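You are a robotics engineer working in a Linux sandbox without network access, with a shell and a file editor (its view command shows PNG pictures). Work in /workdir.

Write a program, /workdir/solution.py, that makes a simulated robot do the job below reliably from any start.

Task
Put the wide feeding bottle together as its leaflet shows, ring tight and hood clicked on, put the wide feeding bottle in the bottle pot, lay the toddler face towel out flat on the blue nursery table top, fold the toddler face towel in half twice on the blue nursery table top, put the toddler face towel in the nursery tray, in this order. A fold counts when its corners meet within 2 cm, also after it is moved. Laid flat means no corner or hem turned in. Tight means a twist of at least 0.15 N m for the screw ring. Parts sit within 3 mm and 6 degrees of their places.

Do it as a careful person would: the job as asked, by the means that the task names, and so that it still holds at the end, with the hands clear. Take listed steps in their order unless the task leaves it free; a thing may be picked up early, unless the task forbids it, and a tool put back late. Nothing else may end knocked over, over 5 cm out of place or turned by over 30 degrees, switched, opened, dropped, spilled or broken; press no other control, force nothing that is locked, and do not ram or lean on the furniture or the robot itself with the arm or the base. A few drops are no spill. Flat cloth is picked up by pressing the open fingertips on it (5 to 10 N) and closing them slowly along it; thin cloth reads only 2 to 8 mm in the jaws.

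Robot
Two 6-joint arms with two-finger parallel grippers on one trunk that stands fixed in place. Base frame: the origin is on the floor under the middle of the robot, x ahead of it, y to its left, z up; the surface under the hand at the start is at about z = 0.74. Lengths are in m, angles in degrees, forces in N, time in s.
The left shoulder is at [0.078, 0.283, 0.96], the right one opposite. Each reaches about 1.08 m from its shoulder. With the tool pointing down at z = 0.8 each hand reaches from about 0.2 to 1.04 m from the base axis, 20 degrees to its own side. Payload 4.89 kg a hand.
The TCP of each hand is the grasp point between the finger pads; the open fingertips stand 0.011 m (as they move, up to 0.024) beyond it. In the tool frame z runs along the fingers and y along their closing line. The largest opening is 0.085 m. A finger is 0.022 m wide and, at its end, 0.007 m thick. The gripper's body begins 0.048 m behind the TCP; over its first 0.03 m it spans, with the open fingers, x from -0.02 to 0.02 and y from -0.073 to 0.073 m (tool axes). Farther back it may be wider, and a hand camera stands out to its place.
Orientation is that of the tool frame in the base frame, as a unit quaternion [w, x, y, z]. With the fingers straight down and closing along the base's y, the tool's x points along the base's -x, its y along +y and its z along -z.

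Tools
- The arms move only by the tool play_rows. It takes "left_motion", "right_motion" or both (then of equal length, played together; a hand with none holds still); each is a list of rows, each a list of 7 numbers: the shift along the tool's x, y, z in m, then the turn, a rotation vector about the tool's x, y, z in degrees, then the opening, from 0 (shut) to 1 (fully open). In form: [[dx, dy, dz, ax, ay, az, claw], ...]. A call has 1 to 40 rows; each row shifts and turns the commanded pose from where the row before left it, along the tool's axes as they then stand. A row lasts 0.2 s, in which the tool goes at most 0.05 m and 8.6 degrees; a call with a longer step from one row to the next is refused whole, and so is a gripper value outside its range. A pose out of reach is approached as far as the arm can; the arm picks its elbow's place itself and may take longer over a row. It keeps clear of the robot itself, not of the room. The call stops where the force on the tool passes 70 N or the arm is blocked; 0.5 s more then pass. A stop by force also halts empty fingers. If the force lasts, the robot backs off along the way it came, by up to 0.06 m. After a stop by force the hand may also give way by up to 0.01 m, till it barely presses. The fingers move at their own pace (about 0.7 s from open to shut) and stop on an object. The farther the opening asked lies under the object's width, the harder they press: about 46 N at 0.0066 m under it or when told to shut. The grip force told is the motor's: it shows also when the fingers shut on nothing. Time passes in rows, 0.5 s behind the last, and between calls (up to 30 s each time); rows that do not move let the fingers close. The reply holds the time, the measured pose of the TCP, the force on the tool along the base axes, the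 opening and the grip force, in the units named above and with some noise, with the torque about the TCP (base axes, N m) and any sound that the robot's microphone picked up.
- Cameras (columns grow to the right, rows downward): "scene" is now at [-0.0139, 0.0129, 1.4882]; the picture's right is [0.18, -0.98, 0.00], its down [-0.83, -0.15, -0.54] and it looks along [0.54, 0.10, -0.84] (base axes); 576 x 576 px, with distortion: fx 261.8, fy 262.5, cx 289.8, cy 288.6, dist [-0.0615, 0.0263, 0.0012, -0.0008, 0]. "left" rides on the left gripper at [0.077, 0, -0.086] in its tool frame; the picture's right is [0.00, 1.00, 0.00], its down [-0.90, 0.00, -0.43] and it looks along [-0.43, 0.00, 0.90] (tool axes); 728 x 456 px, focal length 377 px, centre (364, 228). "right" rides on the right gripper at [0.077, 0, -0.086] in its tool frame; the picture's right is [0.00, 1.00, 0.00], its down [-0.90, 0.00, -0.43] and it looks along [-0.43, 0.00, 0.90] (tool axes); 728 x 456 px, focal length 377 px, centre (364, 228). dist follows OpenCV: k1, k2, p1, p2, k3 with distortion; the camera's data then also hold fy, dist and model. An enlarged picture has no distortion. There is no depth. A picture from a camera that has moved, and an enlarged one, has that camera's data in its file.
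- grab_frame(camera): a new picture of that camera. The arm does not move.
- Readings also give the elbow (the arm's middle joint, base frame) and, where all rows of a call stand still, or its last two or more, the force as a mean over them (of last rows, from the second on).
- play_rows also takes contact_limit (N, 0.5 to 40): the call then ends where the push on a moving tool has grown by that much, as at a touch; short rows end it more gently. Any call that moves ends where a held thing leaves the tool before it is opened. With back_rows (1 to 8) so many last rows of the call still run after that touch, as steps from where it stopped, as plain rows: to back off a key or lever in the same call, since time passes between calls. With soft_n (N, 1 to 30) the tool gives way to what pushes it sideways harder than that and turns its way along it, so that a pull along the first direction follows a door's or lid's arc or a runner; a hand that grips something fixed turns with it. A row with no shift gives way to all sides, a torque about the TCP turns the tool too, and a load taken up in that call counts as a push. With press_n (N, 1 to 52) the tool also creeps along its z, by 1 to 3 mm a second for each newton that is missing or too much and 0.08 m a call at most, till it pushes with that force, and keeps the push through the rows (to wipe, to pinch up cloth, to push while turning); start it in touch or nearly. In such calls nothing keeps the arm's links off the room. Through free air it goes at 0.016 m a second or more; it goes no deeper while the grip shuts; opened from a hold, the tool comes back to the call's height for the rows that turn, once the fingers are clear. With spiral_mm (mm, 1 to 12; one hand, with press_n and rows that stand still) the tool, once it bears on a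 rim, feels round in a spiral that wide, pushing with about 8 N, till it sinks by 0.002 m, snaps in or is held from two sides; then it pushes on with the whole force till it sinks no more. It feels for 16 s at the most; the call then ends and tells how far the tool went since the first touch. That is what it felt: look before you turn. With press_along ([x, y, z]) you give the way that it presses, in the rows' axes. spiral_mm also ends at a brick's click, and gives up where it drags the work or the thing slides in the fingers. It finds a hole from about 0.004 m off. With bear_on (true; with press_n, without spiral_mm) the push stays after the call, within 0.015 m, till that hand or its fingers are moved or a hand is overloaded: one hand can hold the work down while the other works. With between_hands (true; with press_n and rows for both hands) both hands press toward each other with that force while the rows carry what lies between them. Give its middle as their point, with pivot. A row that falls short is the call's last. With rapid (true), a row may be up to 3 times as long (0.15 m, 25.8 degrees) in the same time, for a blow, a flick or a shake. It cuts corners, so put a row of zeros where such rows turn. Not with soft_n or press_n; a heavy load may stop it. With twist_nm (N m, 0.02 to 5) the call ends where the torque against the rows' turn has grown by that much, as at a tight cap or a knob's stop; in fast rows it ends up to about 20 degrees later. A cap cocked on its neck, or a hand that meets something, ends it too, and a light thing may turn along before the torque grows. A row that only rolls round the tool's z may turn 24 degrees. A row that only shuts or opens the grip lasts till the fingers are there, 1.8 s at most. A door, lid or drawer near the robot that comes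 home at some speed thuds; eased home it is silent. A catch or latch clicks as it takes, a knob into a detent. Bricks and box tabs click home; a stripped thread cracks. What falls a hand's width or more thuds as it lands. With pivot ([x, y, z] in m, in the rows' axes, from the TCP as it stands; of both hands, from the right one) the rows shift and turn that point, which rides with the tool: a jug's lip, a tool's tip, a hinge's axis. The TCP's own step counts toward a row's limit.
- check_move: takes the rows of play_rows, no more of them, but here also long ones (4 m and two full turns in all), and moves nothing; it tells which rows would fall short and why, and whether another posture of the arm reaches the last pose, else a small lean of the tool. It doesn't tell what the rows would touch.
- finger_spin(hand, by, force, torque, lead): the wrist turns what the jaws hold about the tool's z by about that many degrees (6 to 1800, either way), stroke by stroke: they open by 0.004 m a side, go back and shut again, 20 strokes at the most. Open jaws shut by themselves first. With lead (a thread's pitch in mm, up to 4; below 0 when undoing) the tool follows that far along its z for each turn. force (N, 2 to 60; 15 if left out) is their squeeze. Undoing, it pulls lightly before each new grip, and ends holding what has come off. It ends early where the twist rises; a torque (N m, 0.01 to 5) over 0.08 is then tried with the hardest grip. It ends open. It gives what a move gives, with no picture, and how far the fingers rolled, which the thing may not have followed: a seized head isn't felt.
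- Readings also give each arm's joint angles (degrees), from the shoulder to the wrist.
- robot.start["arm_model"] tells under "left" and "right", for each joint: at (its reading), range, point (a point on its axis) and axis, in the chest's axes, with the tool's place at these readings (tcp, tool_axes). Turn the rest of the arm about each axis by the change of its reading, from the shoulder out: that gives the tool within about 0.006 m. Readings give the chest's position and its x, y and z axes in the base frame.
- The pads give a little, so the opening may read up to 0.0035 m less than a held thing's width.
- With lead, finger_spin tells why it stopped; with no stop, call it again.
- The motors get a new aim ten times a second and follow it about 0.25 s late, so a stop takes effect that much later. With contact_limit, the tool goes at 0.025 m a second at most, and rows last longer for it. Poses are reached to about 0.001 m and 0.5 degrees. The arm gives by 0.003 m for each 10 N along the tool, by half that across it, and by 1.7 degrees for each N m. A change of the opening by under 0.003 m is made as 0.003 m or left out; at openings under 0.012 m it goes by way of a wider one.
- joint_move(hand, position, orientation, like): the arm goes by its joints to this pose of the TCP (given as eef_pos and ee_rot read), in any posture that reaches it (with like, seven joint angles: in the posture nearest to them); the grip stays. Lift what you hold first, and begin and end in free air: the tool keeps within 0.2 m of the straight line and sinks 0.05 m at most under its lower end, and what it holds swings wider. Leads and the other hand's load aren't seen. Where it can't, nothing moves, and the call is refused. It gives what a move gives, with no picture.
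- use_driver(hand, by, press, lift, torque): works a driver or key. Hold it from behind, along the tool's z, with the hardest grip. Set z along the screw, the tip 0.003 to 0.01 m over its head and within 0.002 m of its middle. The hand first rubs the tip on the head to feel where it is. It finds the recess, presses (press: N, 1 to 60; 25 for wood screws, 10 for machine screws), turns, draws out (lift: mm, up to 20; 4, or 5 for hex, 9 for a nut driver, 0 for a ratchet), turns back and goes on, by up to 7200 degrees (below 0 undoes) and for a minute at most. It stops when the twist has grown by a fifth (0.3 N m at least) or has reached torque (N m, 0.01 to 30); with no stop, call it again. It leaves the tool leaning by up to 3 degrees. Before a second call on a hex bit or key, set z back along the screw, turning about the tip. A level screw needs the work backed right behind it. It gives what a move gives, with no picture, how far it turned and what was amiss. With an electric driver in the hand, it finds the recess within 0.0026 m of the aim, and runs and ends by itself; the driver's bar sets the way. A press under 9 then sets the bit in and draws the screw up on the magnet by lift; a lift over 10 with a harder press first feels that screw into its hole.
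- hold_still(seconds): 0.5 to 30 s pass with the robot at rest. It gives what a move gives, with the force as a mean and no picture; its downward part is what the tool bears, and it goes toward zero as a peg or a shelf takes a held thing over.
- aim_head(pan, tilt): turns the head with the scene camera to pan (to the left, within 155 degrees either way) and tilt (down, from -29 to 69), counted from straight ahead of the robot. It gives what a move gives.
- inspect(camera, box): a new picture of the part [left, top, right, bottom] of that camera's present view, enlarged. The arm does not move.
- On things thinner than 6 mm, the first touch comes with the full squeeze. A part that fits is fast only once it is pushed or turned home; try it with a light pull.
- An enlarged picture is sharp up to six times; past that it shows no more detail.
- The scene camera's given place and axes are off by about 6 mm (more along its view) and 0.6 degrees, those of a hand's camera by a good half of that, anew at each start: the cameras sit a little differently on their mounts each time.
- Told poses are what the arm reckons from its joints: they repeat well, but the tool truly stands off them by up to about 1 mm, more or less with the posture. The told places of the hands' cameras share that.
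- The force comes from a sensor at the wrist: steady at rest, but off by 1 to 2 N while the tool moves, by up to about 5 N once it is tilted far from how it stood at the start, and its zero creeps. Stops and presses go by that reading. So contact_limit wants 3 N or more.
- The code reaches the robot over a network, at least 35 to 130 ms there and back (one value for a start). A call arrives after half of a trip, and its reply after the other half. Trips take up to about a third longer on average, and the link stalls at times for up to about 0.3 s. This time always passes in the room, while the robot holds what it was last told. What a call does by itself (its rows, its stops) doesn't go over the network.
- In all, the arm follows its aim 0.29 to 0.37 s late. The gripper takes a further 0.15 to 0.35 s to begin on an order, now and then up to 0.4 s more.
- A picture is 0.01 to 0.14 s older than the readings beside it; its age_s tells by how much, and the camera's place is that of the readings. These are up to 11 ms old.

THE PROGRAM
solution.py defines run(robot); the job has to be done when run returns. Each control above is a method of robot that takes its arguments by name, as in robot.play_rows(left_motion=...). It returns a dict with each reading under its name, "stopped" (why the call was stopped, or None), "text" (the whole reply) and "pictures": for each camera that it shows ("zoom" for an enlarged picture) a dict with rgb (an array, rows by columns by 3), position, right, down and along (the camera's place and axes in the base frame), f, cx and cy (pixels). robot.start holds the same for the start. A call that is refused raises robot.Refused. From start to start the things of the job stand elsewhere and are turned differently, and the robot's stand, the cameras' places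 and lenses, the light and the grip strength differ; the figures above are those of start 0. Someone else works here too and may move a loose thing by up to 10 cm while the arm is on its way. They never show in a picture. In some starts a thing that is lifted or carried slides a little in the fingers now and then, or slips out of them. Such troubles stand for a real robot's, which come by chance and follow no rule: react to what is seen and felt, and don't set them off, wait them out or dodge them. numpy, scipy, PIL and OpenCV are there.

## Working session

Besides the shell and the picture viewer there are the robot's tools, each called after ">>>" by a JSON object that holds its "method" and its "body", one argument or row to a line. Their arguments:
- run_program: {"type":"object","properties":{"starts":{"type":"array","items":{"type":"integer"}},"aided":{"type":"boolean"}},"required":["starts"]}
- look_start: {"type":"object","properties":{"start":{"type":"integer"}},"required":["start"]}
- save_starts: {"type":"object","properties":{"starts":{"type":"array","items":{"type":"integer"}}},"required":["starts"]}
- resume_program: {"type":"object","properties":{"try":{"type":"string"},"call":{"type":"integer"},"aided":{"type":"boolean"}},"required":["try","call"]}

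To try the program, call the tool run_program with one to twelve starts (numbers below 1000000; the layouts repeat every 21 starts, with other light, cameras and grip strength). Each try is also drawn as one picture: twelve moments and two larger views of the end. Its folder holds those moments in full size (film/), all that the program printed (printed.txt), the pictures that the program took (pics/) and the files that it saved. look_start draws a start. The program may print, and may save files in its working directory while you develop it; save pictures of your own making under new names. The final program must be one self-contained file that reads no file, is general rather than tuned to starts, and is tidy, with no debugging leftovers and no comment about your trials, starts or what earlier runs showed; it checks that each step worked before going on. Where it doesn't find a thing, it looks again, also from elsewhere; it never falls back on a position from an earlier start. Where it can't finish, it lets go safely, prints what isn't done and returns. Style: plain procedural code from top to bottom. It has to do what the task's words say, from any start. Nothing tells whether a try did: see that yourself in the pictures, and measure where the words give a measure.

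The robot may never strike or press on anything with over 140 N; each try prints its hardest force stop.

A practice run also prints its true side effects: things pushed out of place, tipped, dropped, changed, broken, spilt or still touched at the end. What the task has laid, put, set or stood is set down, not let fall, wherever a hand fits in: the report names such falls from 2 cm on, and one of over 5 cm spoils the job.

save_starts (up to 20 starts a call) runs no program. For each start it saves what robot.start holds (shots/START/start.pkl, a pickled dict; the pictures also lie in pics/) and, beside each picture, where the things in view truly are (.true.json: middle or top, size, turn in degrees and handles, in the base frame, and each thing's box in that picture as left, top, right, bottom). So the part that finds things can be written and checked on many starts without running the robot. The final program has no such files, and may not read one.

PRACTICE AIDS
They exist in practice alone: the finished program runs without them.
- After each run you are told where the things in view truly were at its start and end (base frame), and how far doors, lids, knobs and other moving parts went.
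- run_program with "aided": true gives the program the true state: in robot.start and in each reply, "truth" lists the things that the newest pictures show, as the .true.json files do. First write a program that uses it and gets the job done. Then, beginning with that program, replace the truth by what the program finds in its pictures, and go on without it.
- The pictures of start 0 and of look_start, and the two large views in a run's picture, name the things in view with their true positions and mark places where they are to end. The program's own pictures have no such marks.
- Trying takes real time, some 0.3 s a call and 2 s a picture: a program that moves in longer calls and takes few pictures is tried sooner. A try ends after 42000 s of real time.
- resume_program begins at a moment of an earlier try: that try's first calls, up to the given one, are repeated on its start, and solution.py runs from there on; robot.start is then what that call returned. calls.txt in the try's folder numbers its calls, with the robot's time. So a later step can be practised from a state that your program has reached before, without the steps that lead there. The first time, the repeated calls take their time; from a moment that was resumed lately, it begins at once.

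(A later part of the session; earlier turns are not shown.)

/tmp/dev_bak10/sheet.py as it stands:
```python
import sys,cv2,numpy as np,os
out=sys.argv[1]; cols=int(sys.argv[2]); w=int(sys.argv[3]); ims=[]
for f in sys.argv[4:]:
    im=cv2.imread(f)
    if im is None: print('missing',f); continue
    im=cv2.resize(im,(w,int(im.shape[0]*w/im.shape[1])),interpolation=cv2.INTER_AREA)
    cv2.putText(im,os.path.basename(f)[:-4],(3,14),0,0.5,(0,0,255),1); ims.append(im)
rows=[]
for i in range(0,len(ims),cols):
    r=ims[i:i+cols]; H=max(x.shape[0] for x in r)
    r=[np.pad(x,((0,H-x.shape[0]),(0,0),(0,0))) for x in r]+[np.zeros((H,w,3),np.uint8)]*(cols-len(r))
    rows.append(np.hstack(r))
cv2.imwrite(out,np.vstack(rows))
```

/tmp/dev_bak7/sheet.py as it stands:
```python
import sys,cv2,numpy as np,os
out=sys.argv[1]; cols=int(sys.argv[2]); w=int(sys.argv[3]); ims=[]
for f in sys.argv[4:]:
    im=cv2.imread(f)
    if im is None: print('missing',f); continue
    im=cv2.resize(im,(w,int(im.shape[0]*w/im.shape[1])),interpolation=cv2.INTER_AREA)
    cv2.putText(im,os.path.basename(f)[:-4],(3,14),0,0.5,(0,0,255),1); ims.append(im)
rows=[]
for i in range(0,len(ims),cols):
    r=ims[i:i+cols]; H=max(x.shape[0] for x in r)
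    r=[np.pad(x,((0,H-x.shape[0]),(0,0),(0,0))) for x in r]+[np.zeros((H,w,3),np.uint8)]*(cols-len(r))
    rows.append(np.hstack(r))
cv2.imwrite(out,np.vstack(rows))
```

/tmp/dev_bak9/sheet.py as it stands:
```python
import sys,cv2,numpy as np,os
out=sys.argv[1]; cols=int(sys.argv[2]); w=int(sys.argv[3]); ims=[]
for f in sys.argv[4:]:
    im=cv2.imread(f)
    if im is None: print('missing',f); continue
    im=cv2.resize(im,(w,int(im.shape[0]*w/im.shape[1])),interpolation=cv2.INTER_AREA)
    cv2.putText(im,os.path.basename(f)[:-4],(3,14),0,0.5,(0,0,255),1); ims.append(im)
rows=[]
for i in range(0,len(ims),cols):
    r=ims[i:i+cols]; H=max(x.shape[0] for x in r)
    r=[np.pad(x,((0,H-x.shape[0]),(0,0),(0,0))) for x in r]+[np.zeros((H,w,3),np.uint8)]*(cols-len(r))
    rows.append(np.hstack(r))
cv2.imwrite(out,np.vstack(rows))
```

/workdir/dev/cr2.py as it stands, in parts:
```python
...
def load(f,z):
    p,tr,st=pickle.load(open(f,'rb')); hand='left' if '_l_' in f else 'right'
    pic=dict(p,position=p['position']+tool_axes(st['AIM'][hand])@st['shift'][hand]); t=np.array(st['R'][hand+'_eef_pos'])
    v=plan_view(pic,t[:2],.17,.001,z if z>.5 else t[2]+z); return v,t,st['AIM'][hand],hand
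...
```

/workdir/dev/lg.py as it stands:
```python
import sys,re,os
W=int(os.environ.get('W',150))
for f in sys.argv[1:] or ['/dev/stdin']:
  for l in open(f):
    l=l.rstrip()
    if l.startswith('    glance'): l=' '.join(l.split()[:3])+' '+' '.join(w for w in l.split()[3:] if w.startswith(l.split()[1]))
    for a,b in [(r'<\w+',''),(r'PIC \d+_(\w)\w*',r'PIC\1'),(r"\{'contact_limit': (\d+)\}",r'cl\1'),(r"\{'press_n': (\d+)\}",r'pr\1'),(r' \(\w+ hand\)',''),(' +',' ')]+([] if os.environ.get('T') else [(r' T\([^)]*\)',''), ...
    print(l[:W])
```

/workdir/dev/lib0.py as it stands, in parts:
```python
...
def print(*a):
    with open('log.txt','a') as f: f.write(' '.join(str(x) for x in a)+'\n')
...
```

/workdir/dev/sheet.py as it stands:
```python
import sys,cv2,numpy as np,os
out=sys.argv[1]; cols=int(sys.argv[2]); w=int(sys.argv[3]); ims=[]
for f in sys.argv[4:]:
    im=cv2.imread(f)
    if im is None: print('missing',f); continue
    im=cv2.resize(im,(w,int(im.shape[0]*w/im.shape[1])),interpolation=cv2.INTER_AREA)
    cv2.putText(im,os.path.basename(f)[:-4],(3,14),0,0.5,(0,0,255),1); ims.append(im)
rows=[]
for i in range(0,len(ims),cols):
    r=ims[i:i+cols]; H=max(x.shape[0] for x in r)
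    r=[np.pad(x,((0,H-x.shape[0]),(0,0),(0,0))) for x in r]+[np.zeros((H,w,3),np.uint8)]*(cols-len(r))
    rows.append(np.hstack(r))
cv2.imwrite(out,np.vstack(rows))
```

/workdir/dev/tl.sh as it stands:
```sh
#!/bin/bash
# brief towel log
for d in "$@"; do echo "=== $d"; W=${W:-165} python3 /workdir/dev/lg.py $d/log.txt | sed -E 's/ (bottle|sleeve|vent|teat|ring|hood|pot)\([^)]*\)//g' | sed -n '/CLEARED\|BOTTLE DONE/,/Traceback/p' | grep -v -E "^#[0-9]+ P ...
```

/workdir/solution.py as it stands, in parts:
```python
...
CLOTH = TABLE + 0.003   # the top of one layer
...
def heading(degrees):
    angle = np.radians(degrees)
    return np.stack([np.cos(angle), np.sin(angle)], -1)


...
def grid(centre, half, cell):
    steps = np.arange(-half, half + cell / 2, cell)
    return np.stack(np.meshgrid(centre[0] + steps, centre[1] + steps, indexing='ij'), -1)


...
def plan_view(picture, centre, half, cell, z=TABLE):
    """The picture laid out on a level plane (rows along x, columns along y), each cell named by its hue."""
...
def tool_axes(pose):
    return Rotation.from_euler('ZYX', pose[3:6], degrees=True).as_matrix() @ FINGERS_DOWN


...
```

View /tmp/a.png

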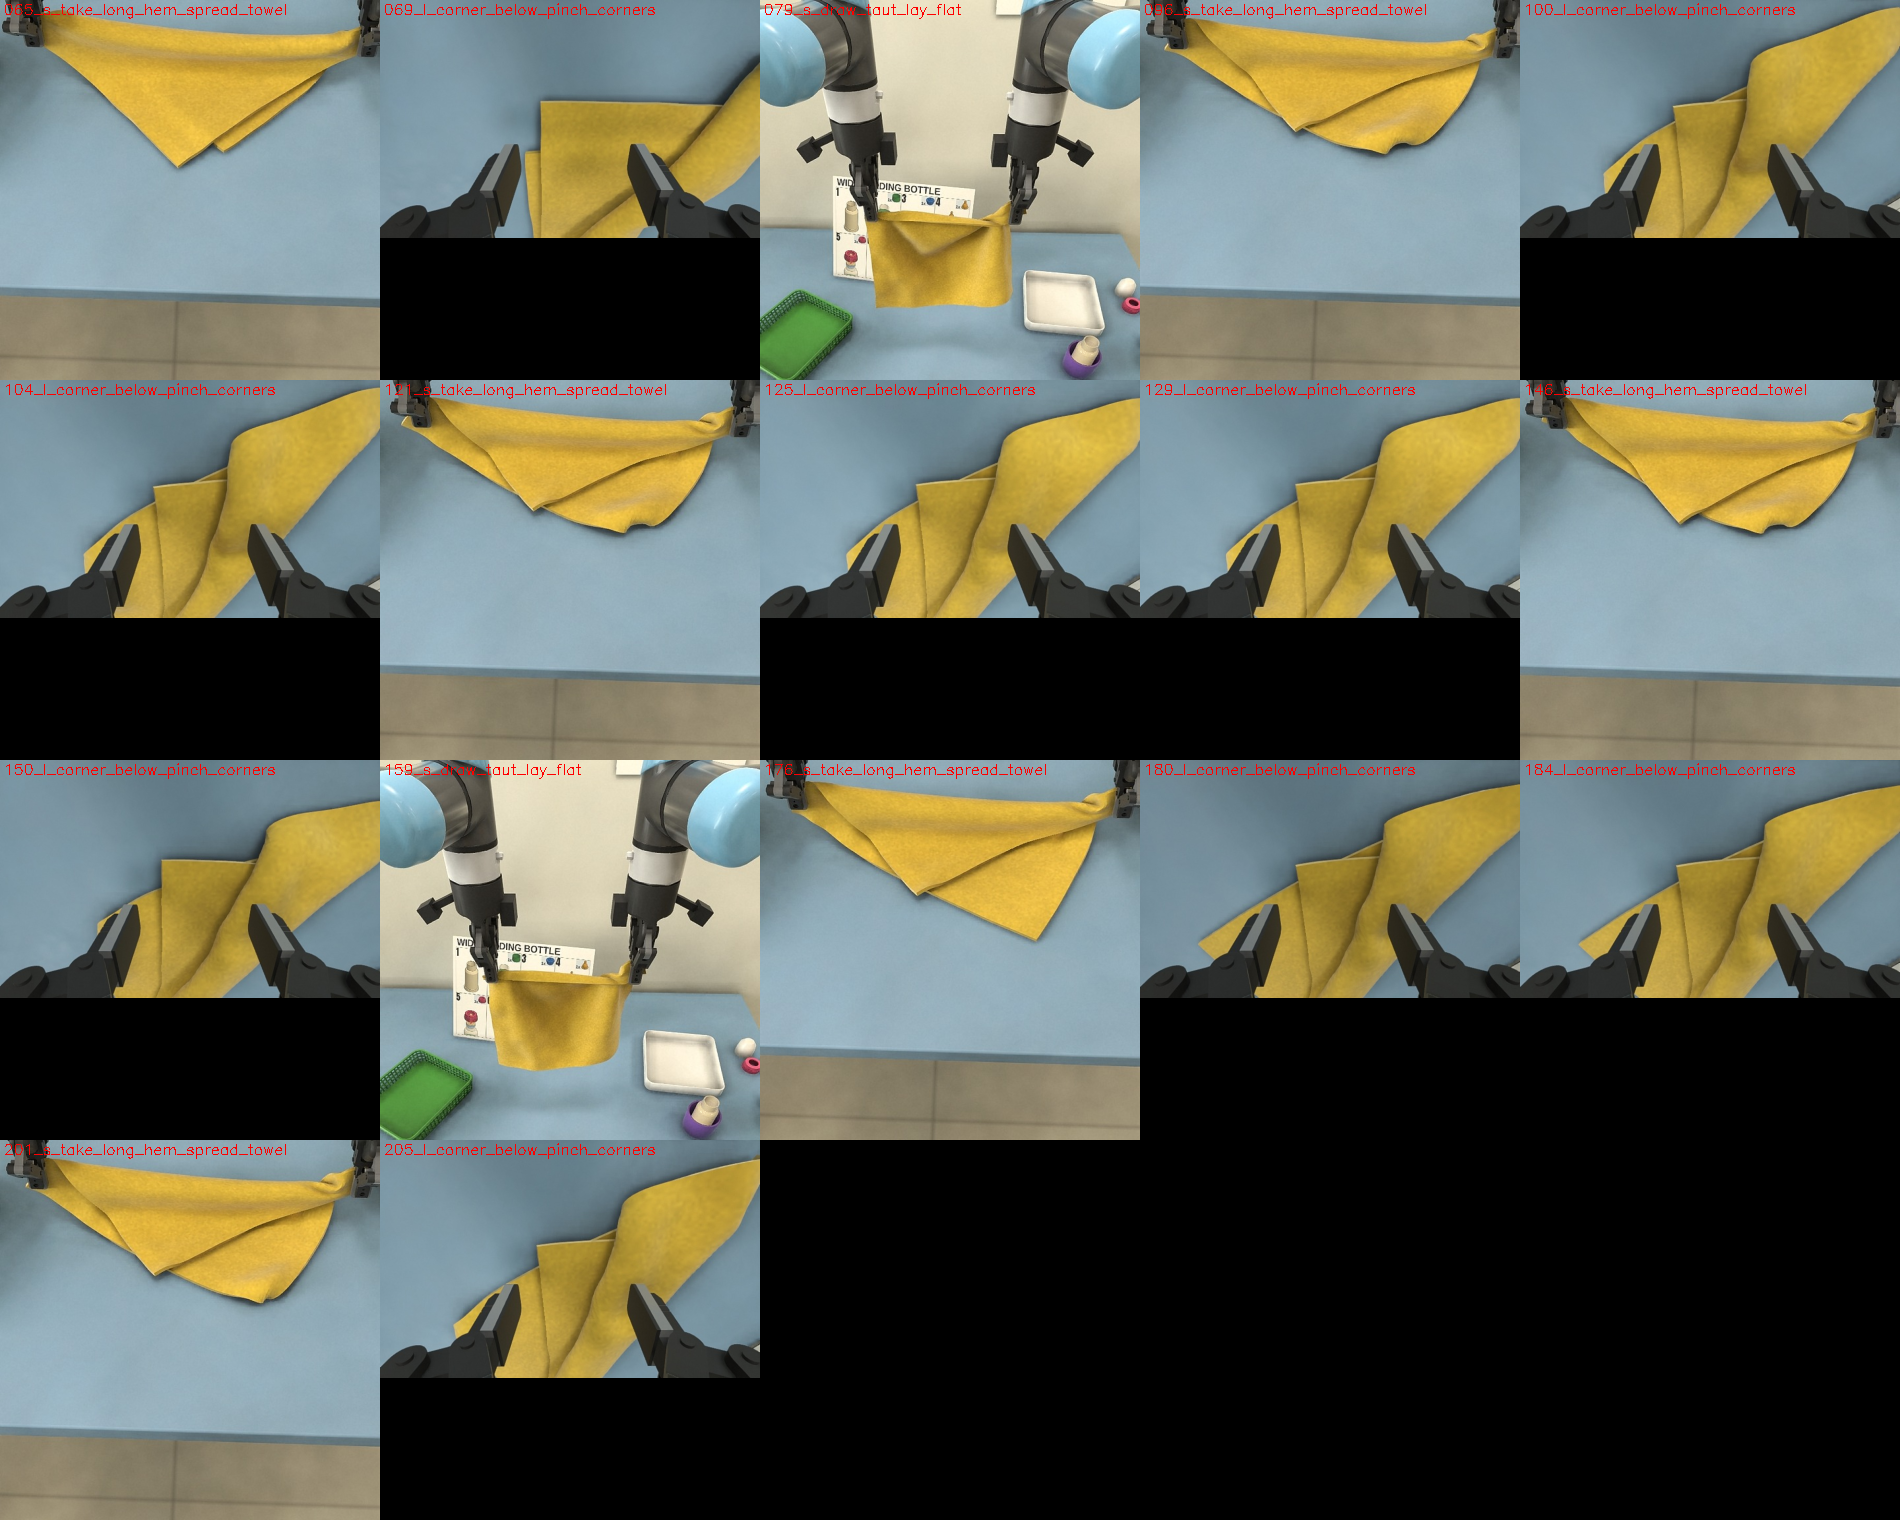

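```bash
cd /workdir; f=""; for s in 1 5 10 16; do f="$f $(ls runs/027_start$s/*.jpg | grep -E "take_long_hem_spread|corner_below_pinch_corners|draw_taut")"; done; python3 dev/sheet.py /tmp/a.png 6 320 $f; for s in 1 5 10 16; do dev/tl.sh runs/027_start$s | grep -E "===|tip|length|taut|=>|area|FLAT" | grep -v -E "fold_|tray" | cut -c1-130; done
```

```text
=== runs/027_start1
 look_at_towel area 0.0231 (571,394|114) (611,366|135) (686,363|137) (723,381|87) (731,440|150) (744,471|136) (746,515|97) (600,52
 look_at_towel area 0.0212 (543,381|110) (586,351|135) (655,348|137) (693,367|88) (699,421|144) (712,454|132) (715,492|94) (576,50
#51 113s tip R(622.9,15.4,1299.1) o2.9
 change_hands length 0.149
#63 131s tip L(552.7,-22,1099.6) o4.3
 take_diagonal => True
 draw_taut 0.414
 pinch_corners => True
 draw_taut 0.280
 look_at_towel area 0.0868 (483,-90|90) (740,-85|94) (730,239|96) (470,241|90)
FLAT
 look_at_towel area 0.0445 (479,-98|97) (606,-93|92) (611,240|82) (476,242|86)
 look_at_towel area 0.0244 (474,-108|108) (613,-109|83) (616,47|91) (480,69|98)
 look_at_towel area 0.0254 (625,-351|141) (648,-367|130) (778,-340|69) (729,-176|107) (595,-195|90)
 look_at_towel area 0.0264 (638,-357|140) (661,-375|130) (795,-346|69) (743,-179|109) (608,-199|91)
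 look_at_towel area 0.0242 (610,-341|140) (632,-359|132) (761,-330|69) (709,-170|109) (581,-191|89)
#174 316s tip L(600.1,-60.2,1340.8) o4.1
 change_hands length 0.091
#186 332s tip R(602.8,-13.8,1066) o3.2
 take_diagonal => True
 draw_taut 0.437
 pinch_corners => True
 draw_taut 0.305
 look_at_towel area 0.0474 (528,-97|115) (549,-125|71) (753,-81|88) (730,248|90) (571,35|87)
#229 420s tip R(560.5,69.1,1174.5) o2.9
 change_hands length 0.255
#242 438s tip L(532.7,-46.3,1071.4) o2.9
 take_diagonal => True
=== runs/027_start5
 look_at_towel area 0.0193 (599,363|149) (609,333|106) (697,335|124) (729,398|131) (731,430|127) (738,431|32) (748,477|98) (633,49
 look_at_towel area 0.0176 (583,318|95) (664,319|120) (697,380|125) (699,412|133) (706,413|30) (715,457|96) (605,471|105) (569,447
#50 107s tip R(663.7,22,1275.5) o4.8
 change_hands length 0.183
#62 123s tip L(544.2,-98.7,1119) o2.8
 change_hands length 0.314
#75 140s tip R(527.4,9.5,1099.1) o3.1
 take_diagonal => True
 draw_taut 0.437
 pinch_corners => True
 draw_taut 0.293
 look_at_towel area 0.0902 (465,-95|90) (731,-93|86) (730,234|92) (464,244|90)
FLAT
 look_at_towel area 0.0465 (477,-104|104) (605,-96|90) (599,243|79) (474,244|112)
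 look_at_towel area 0.0254 (470,-111|112) (620,-98|86) (603,61|92) (464,64|93)
 look_at_towel area 0.0255 (571,-336|137) (591,-358|134) (734,-343|68) (706,-182|103) (570,-185|91)
 look_at_towel area 0.0266 (583,-343|136) (604,-365|131) (750,-350|70) (722,-187|104) (583,-189|88)
 look_at_towel area 0.0244 (557,-329|138) (578,-350|129) (716,-336|70) (689,-179|101) (557,-180|91)
#184 318s tip L(568.3,-41.5,1197.3) o2.5
 change_hands length 0.236
#197 336s tip R(635.7,88.3,1069.2) o3.6
 take_diagonal => True
 draw_taut 0.440
 pinch_corners => True
 draw_taut 0.304
 look_at_towel area 0.0917 (456,-105|89) (731,-101|90) (727,235|89) (468,233|100)
FLAT
 look_at_towel area 0.0455 (459,-102|90) (509,-115|157) (602,-104|88) (583,235|77) (466,231|97)
=== runs/027_start10
 look_at_towel area 0.0194 (602,311|113) (634,286|125) (725,302|112) (726,362|138) (737,394|133) (737,431|105) (649,442|132) (596,
 look_at_towel area 0.0177 (576,297|120) (602,275|128) (693,289|116) (694,345|137) (704,378|129) (703,413|101) (620,423|136) (569,
#47 109s tip R(605.1,25.1,1265.9) o7.2
 change_hands length 0.172
#59 129s tip L(542.4,-68.6,1195.1) o3.6
 change_hands length 0.237
#72 148s tip R(519.8,55.9,1089.4) o2.9
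 take_diagonal => True
 draw_taut 0.435
 pinch_corners => True
 draw_taut 0.285
 look_at_towel area 0.0853 (469,-83|96) (738,-117|92) (794,123|112) (802,153|115) (554,246|90)
 pinch_corners => True
 draw_taut 0.305
 look_at_towel area 0.0936 (470,-132|90) (746,-122|87) (722,217|104) (452,207|92)
FLAT
 look_at_towel area 0.0499 (465,-143|99) (605,-134|88) (593,202|79) (448,193|125)
 look_at_towel area 0.0277 (454,-128|138) (469,-160|104) (621,-142|91) (597,18|98) (469,26|143) (445,10|122)
 look_at_towel area 0.0274 (600,-432|108) (741,-393|69) (566,-258|147) (541,-275|119)
=== runs/027_start16
 look_at_towel area 0.0260 (444,330|129) (464,289|120) (498,252|118) (574,237|89) (620,285|95) (624,341|138) (640,378|128) (640,41
 look_at_towel area 0.0238 (423,318|125) (441,280|117) (477,240|116) (549,226|88) (595,273|93) (597,326|147) (612,361|129) (612,39
#47 110s tip R(626.8,13.8,1293.1) o2.5
 change_hands length 0.155
#59 127s tip L(521.8,-83.3,1092.4) o2.5
 take_diagonal => True
 draw_taut 0.437
 pinch_corners => True
 draw_taut 0.299
 look_at_towel area 0.0894 (371,-190|93) (630,-188|91) (631,145|84) (365,146|92)
FLAT
 look_at_towel area 0.0470 (374,-204|92) (502,-196|90) (496,141|87) (376,145|139) (357,127|140)
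 look_at_towel area 0.0246 (374,-211|119) (515,-201|89) (499,-44|97) (368,-36|108)
 look_at_towel area 0.0258 (557,-431|130) (694,-479|83) (738,-327|106) (622,-270|94) (546,-398|118)
 look_at_towel area 0.0269 (557,-407|119) (569,-440|126) (708,-489|83) (752,-331|108) (635,-275|93)
 look_at_towel area 0.0246 (533,-390|123) (545,-422|129) (678,-469|83) (721,-320|105) (605,-265|96)
#169 313s tip L(611.9,-57.1,1346.7) o8.4
 change_hands length 0.088
 lowest_tip none
 lowest_tip none
 lowest_tip none
 lowest_tip none
 lowest_tip none
 lowest_tip none
 lowest_tip none
 take_diagonal => False
 look_at_towel area 0.0190 (490,-142|87) (687,-72|110) (666,-32|120) (659,-28|35) (547,-10|76) (537,-28|122) (515,-56|110)
#219 380s tip L(518.8,-46.1,1299.7) o0.0
#230 393s tip L(502.6,-30.4,1299.6) o0.0
```

View /tmp/a.png

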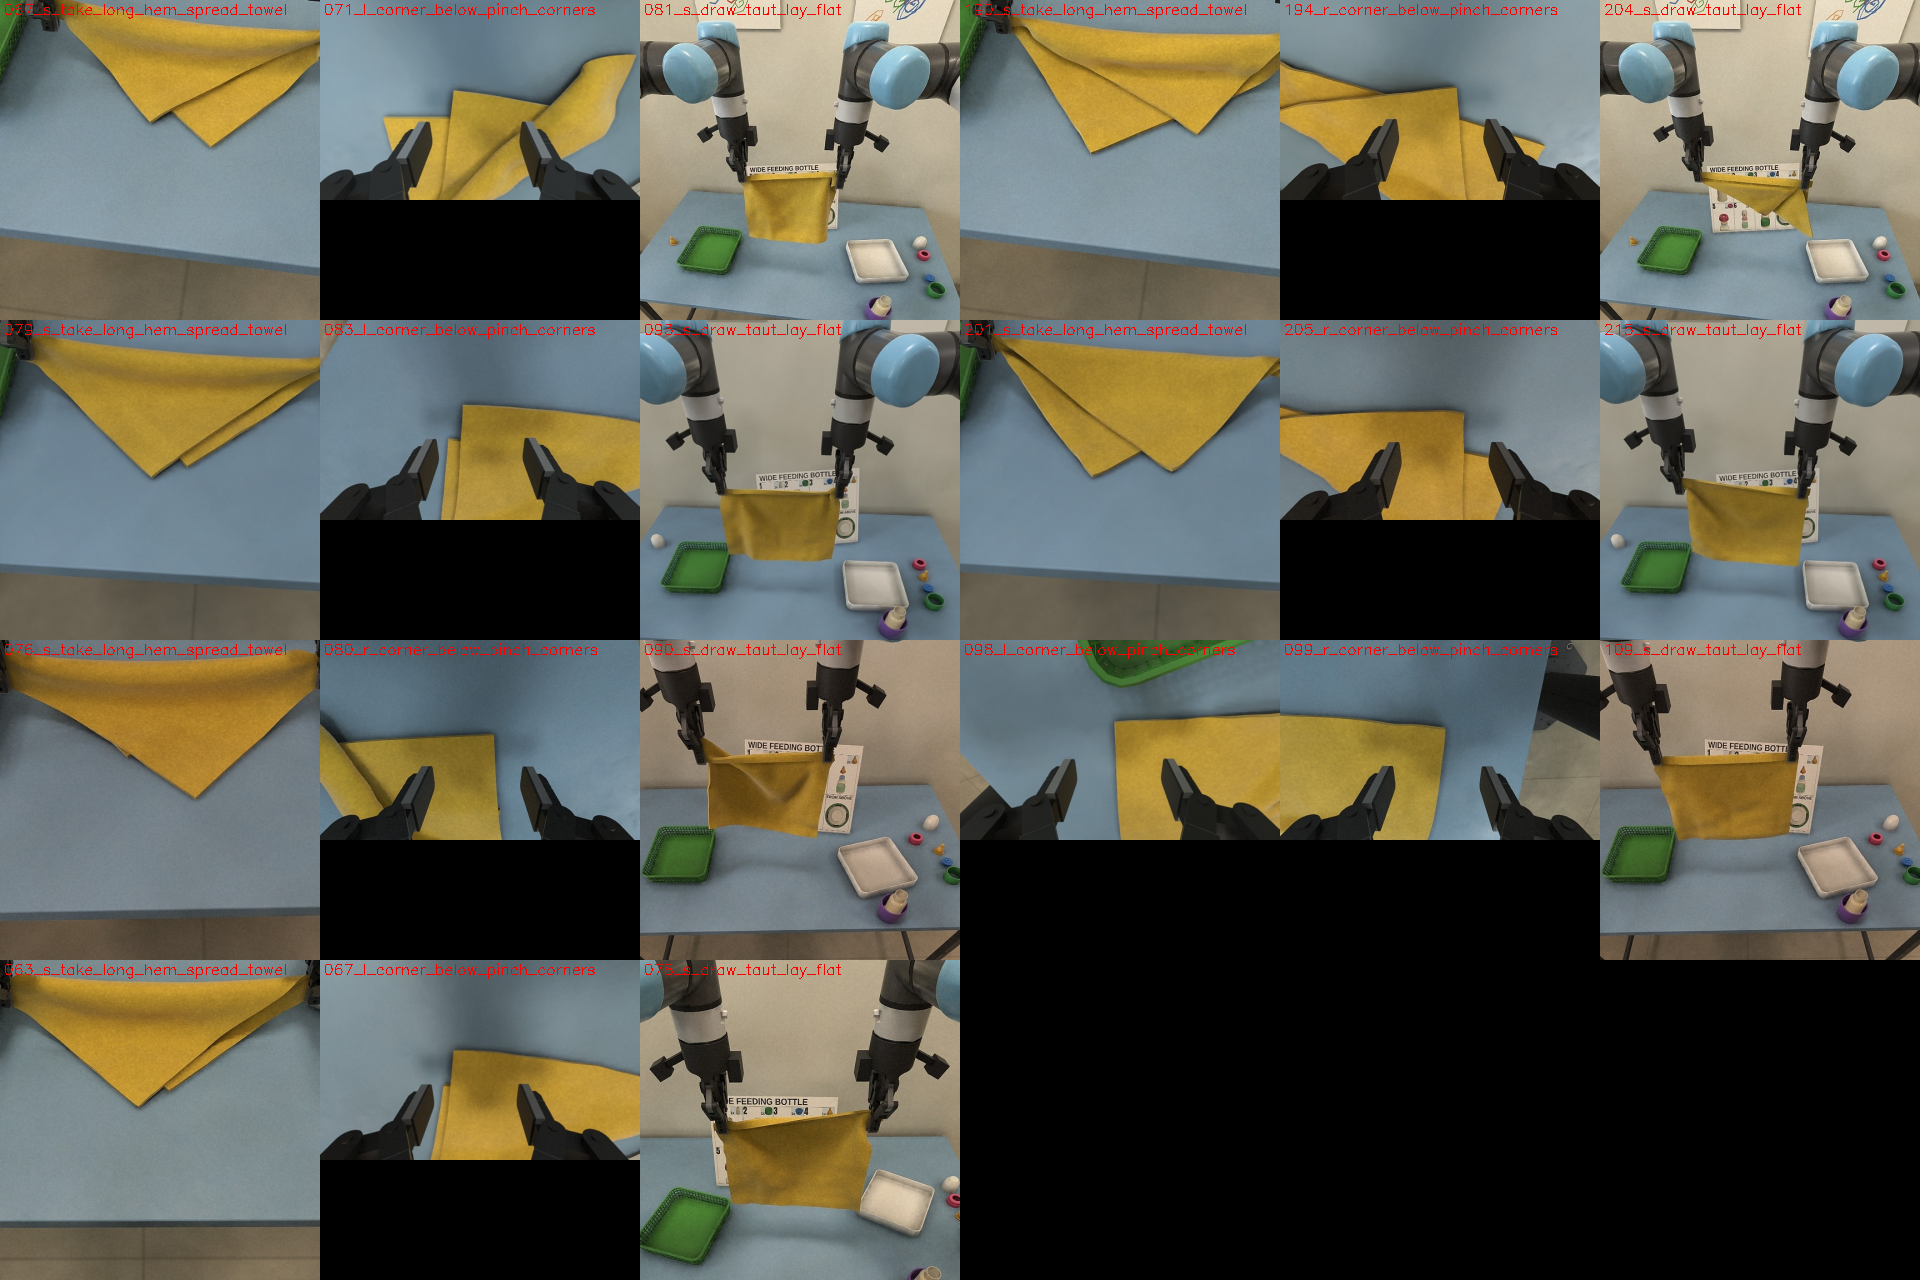

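```bash
cd /workdir; cat > dev/cr5.py <<'E'
"""fold B samples: gauge readings just before release against the true error"""
import sys,pickle,glob,numpy as np,cv2
exec(open('/workdir/solution.py').read().split('# ================= dev')[0])
num=lambda g:int(g.split('/')[-1].split('_')[0])
def ld(f):
    p,tr,st=pickle.load(open(f,'rb')); c=[q for q in tr or [] if 'own_corners' in q]
    return (np.array(c[0]['own_corners']) if c else None),st,p
rows=[]
for f in sorted(sum([glob.glob(d+'/*_s_pinch_fold_across*.pkl') for d in sys.argv[1:]],[])):
    d=f.rsplit('/',1)[0]; n=num(f); fs=sorted(glob.glob(d+'/*_s_*.pkl'),key=num)
    flat=ld([g for g in fs if num(g)<n][-1])[0]; pin,sp,_=ld(f)
    later=[g for g in fs if num(g)>n]
    if len(later)<2 or 'let_go' not in later[0]: continue
    end=ld(later[1])[0]; m=num(later[0]); sr=ld(later[0])[1]
    h='left' if sp['AIM']['left'][6]<.001 else 'right'
    g=[g for g in sorted(glob.glob(d+f'/*_{h[0]}_fold_gauge*.pkl')+glob.glob(d+f'/*_{h[0]}_resting_corner*.pkl'),key=num) if n<num(g)<m] or [g for g in sorted(glob.glob(d+f'/*_{h[0]}_shot_let_go.pkl'),key=num) if m<num(g)<m+3][:1]
    if not g: continue
    c,st,p=ld(g[-1]); t=np.array(st['R'][h+'_eef_pos']); t0=np.array(sp['R'][h+'_eef_pos']); aim=st['AIM'][h]; t1=np.array(sr['R'][h+'_eef_pos'])
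    order=np.argsort(flat[:,1]); R=order[:2][np.argsort(flat[order[:2],2])]; L=order[2:][np.argsort(-flat[order[2:],2])]
    way=heading(aim[3]+90); way*=np.sign(way@(t-t0)[:2]); out=-heading(aim[3]); ax=np.array([way,out])
    v=plan_view(dict(p,position=p['position']+tool_axes(aim)@st['shift'][h]),t[:2],.2,.001,CLOTH)
    pts=grid((0,0),.2,.001)[v['cloth']>0]; a,o=pts@way,pts@out
    side=np.sort(o[a>.02])[-30]; b=np.sort(a[(o>side-.035)&(o<side-.005)])
    e=1000*(end[[*R,*L],:2]-end[R[0],:2])@ax.T
    mid=(e[2:,0].mean()-e[:2,0].mean())
    rows.append([1000*b[-30],-1000*b[30],mid])
    print(d[5:],n,h[0],'z %.0f jaws %.1f front %.0f back %.0f d %.0f side %.0f later %.0f| miderr %.0f | UR %s UL %s LL %s | lands UL %.0f LL %.0f'%(1000*t[2]-740,1000*sp['R'][h+'_opening'],1000*b[-30],-1000*b[30],1000*(b[-30]-b[30]),1000*side,1000*(t1-t)[:2]@way,mid,*[q.round().astype(int) for q in e[1:]],*(1000*(end[L,:2]-t1[:2])@way)))
E
python3 dev/cr5.py runs/02[2-7]_*; f=""; for s in 1 5 16 10; do d=runs/027_start$s; n=$(ls $d/*_s_let_go_fold_across.jpg | head -1 | xargs basename | cut -c1-3); f="$f $(ls $d/*_l_resting_corner_swing_over.jpg | awk -F/ -v n=$n 'substr($3,1,3)+0<n+0' | tail -1) $(ls $d/*_l_layer_ends_fold_across.jpg | head -1) $(ls $d/*_r_layer_ends_put_in_tray.jpg 2>/dev/null| head -1)"; done; python3 dev/sheet.py /tmp/a.png 3 640 $f; python3 -c "
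from PIL import Image
im=Image.open('/tmp/a.png'); print(im.size)"
```

```text
022_start4 30 l z 52 jaws 8.0 front 29 back 125 d 155 side 66 later 0| miderr 24 | UR [10 -6] UL [ 37 -12] LL [ 21 -10] | lands UL 58 LL 41
023_start4 30 l z 52 jaws 8.8 front 50 back 125 d 175 side 64 later 0| miderr 1 | UR [ 6 -3] UL [12 -4] LL [-4 -2] | lands UL 54 LL 38
024_start21 358 l z 51 jaws 7.2 front 53 back 131 d 184 side 64 later 0| miderr 6 | UR [7 3] UL [18 -6] LL [  1 -13] | lands UL 61 LL 43
024_start24 480 l z 52 jaws 7.3 front 56 back 135 d 191 side 65 later 0| miderr -8 | UR [ 14 -16] UL [ -1 -10] LL [-1  0] | lands UL 37 LL 36
024_start24 712 l z 53 jaws 12.7 front 38 back 90 d 129 side 93 later 0| miderr 22 | UR [15  1] UL [41 14] LL [17 24] | lands UL 66 LL 42
024_start29 334 l z 54 jaws 7.5 front 29 back 136 d 165 side 55 later 0| miderr 21 | UR [11 -5] UL [27 -8] LL [26 11] | lands UL 39 LL 38
024_start32 300 l z 53 jaws 8.1 front 57 back 92 d 149 side 73 later 0| miderr -33 | UR [ 16 -73] UL [-13 -80] LL [-37 -12] | lands UL 41 LL 17
027_start1 120 l z 70 jaws 6.7 front 54 back 129 d 183 side 64 later 4| miderr 8 | UR [11  4] UL [19  2] LL [7 4] | lands UL 56 LL 44
027_start10 147 l z 70 jaws 6.5 front 51 back 121 d 172 side 71 later -1| miderr 17 | UR [ 5 15] UL [29  7] LL [ 10 -12] | lands UL 71 LL 52
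027_start16 119 l z 73 jaws 6.4 front 49 back 130 d 179 side 67 later -0| miderr 17 | UR [13  4] UL [27 -1] LL [ 20 -22] | lands UL 61 LL 54
027_start5 131 l z 71 jaws 6.7 front 49 back 130 d 179 side 63 later -1| miderr 11 | UR [11  1] UL [23 -1] LL [  9 -20] | lands UL 62 LL 49
(1920, 1600)
```

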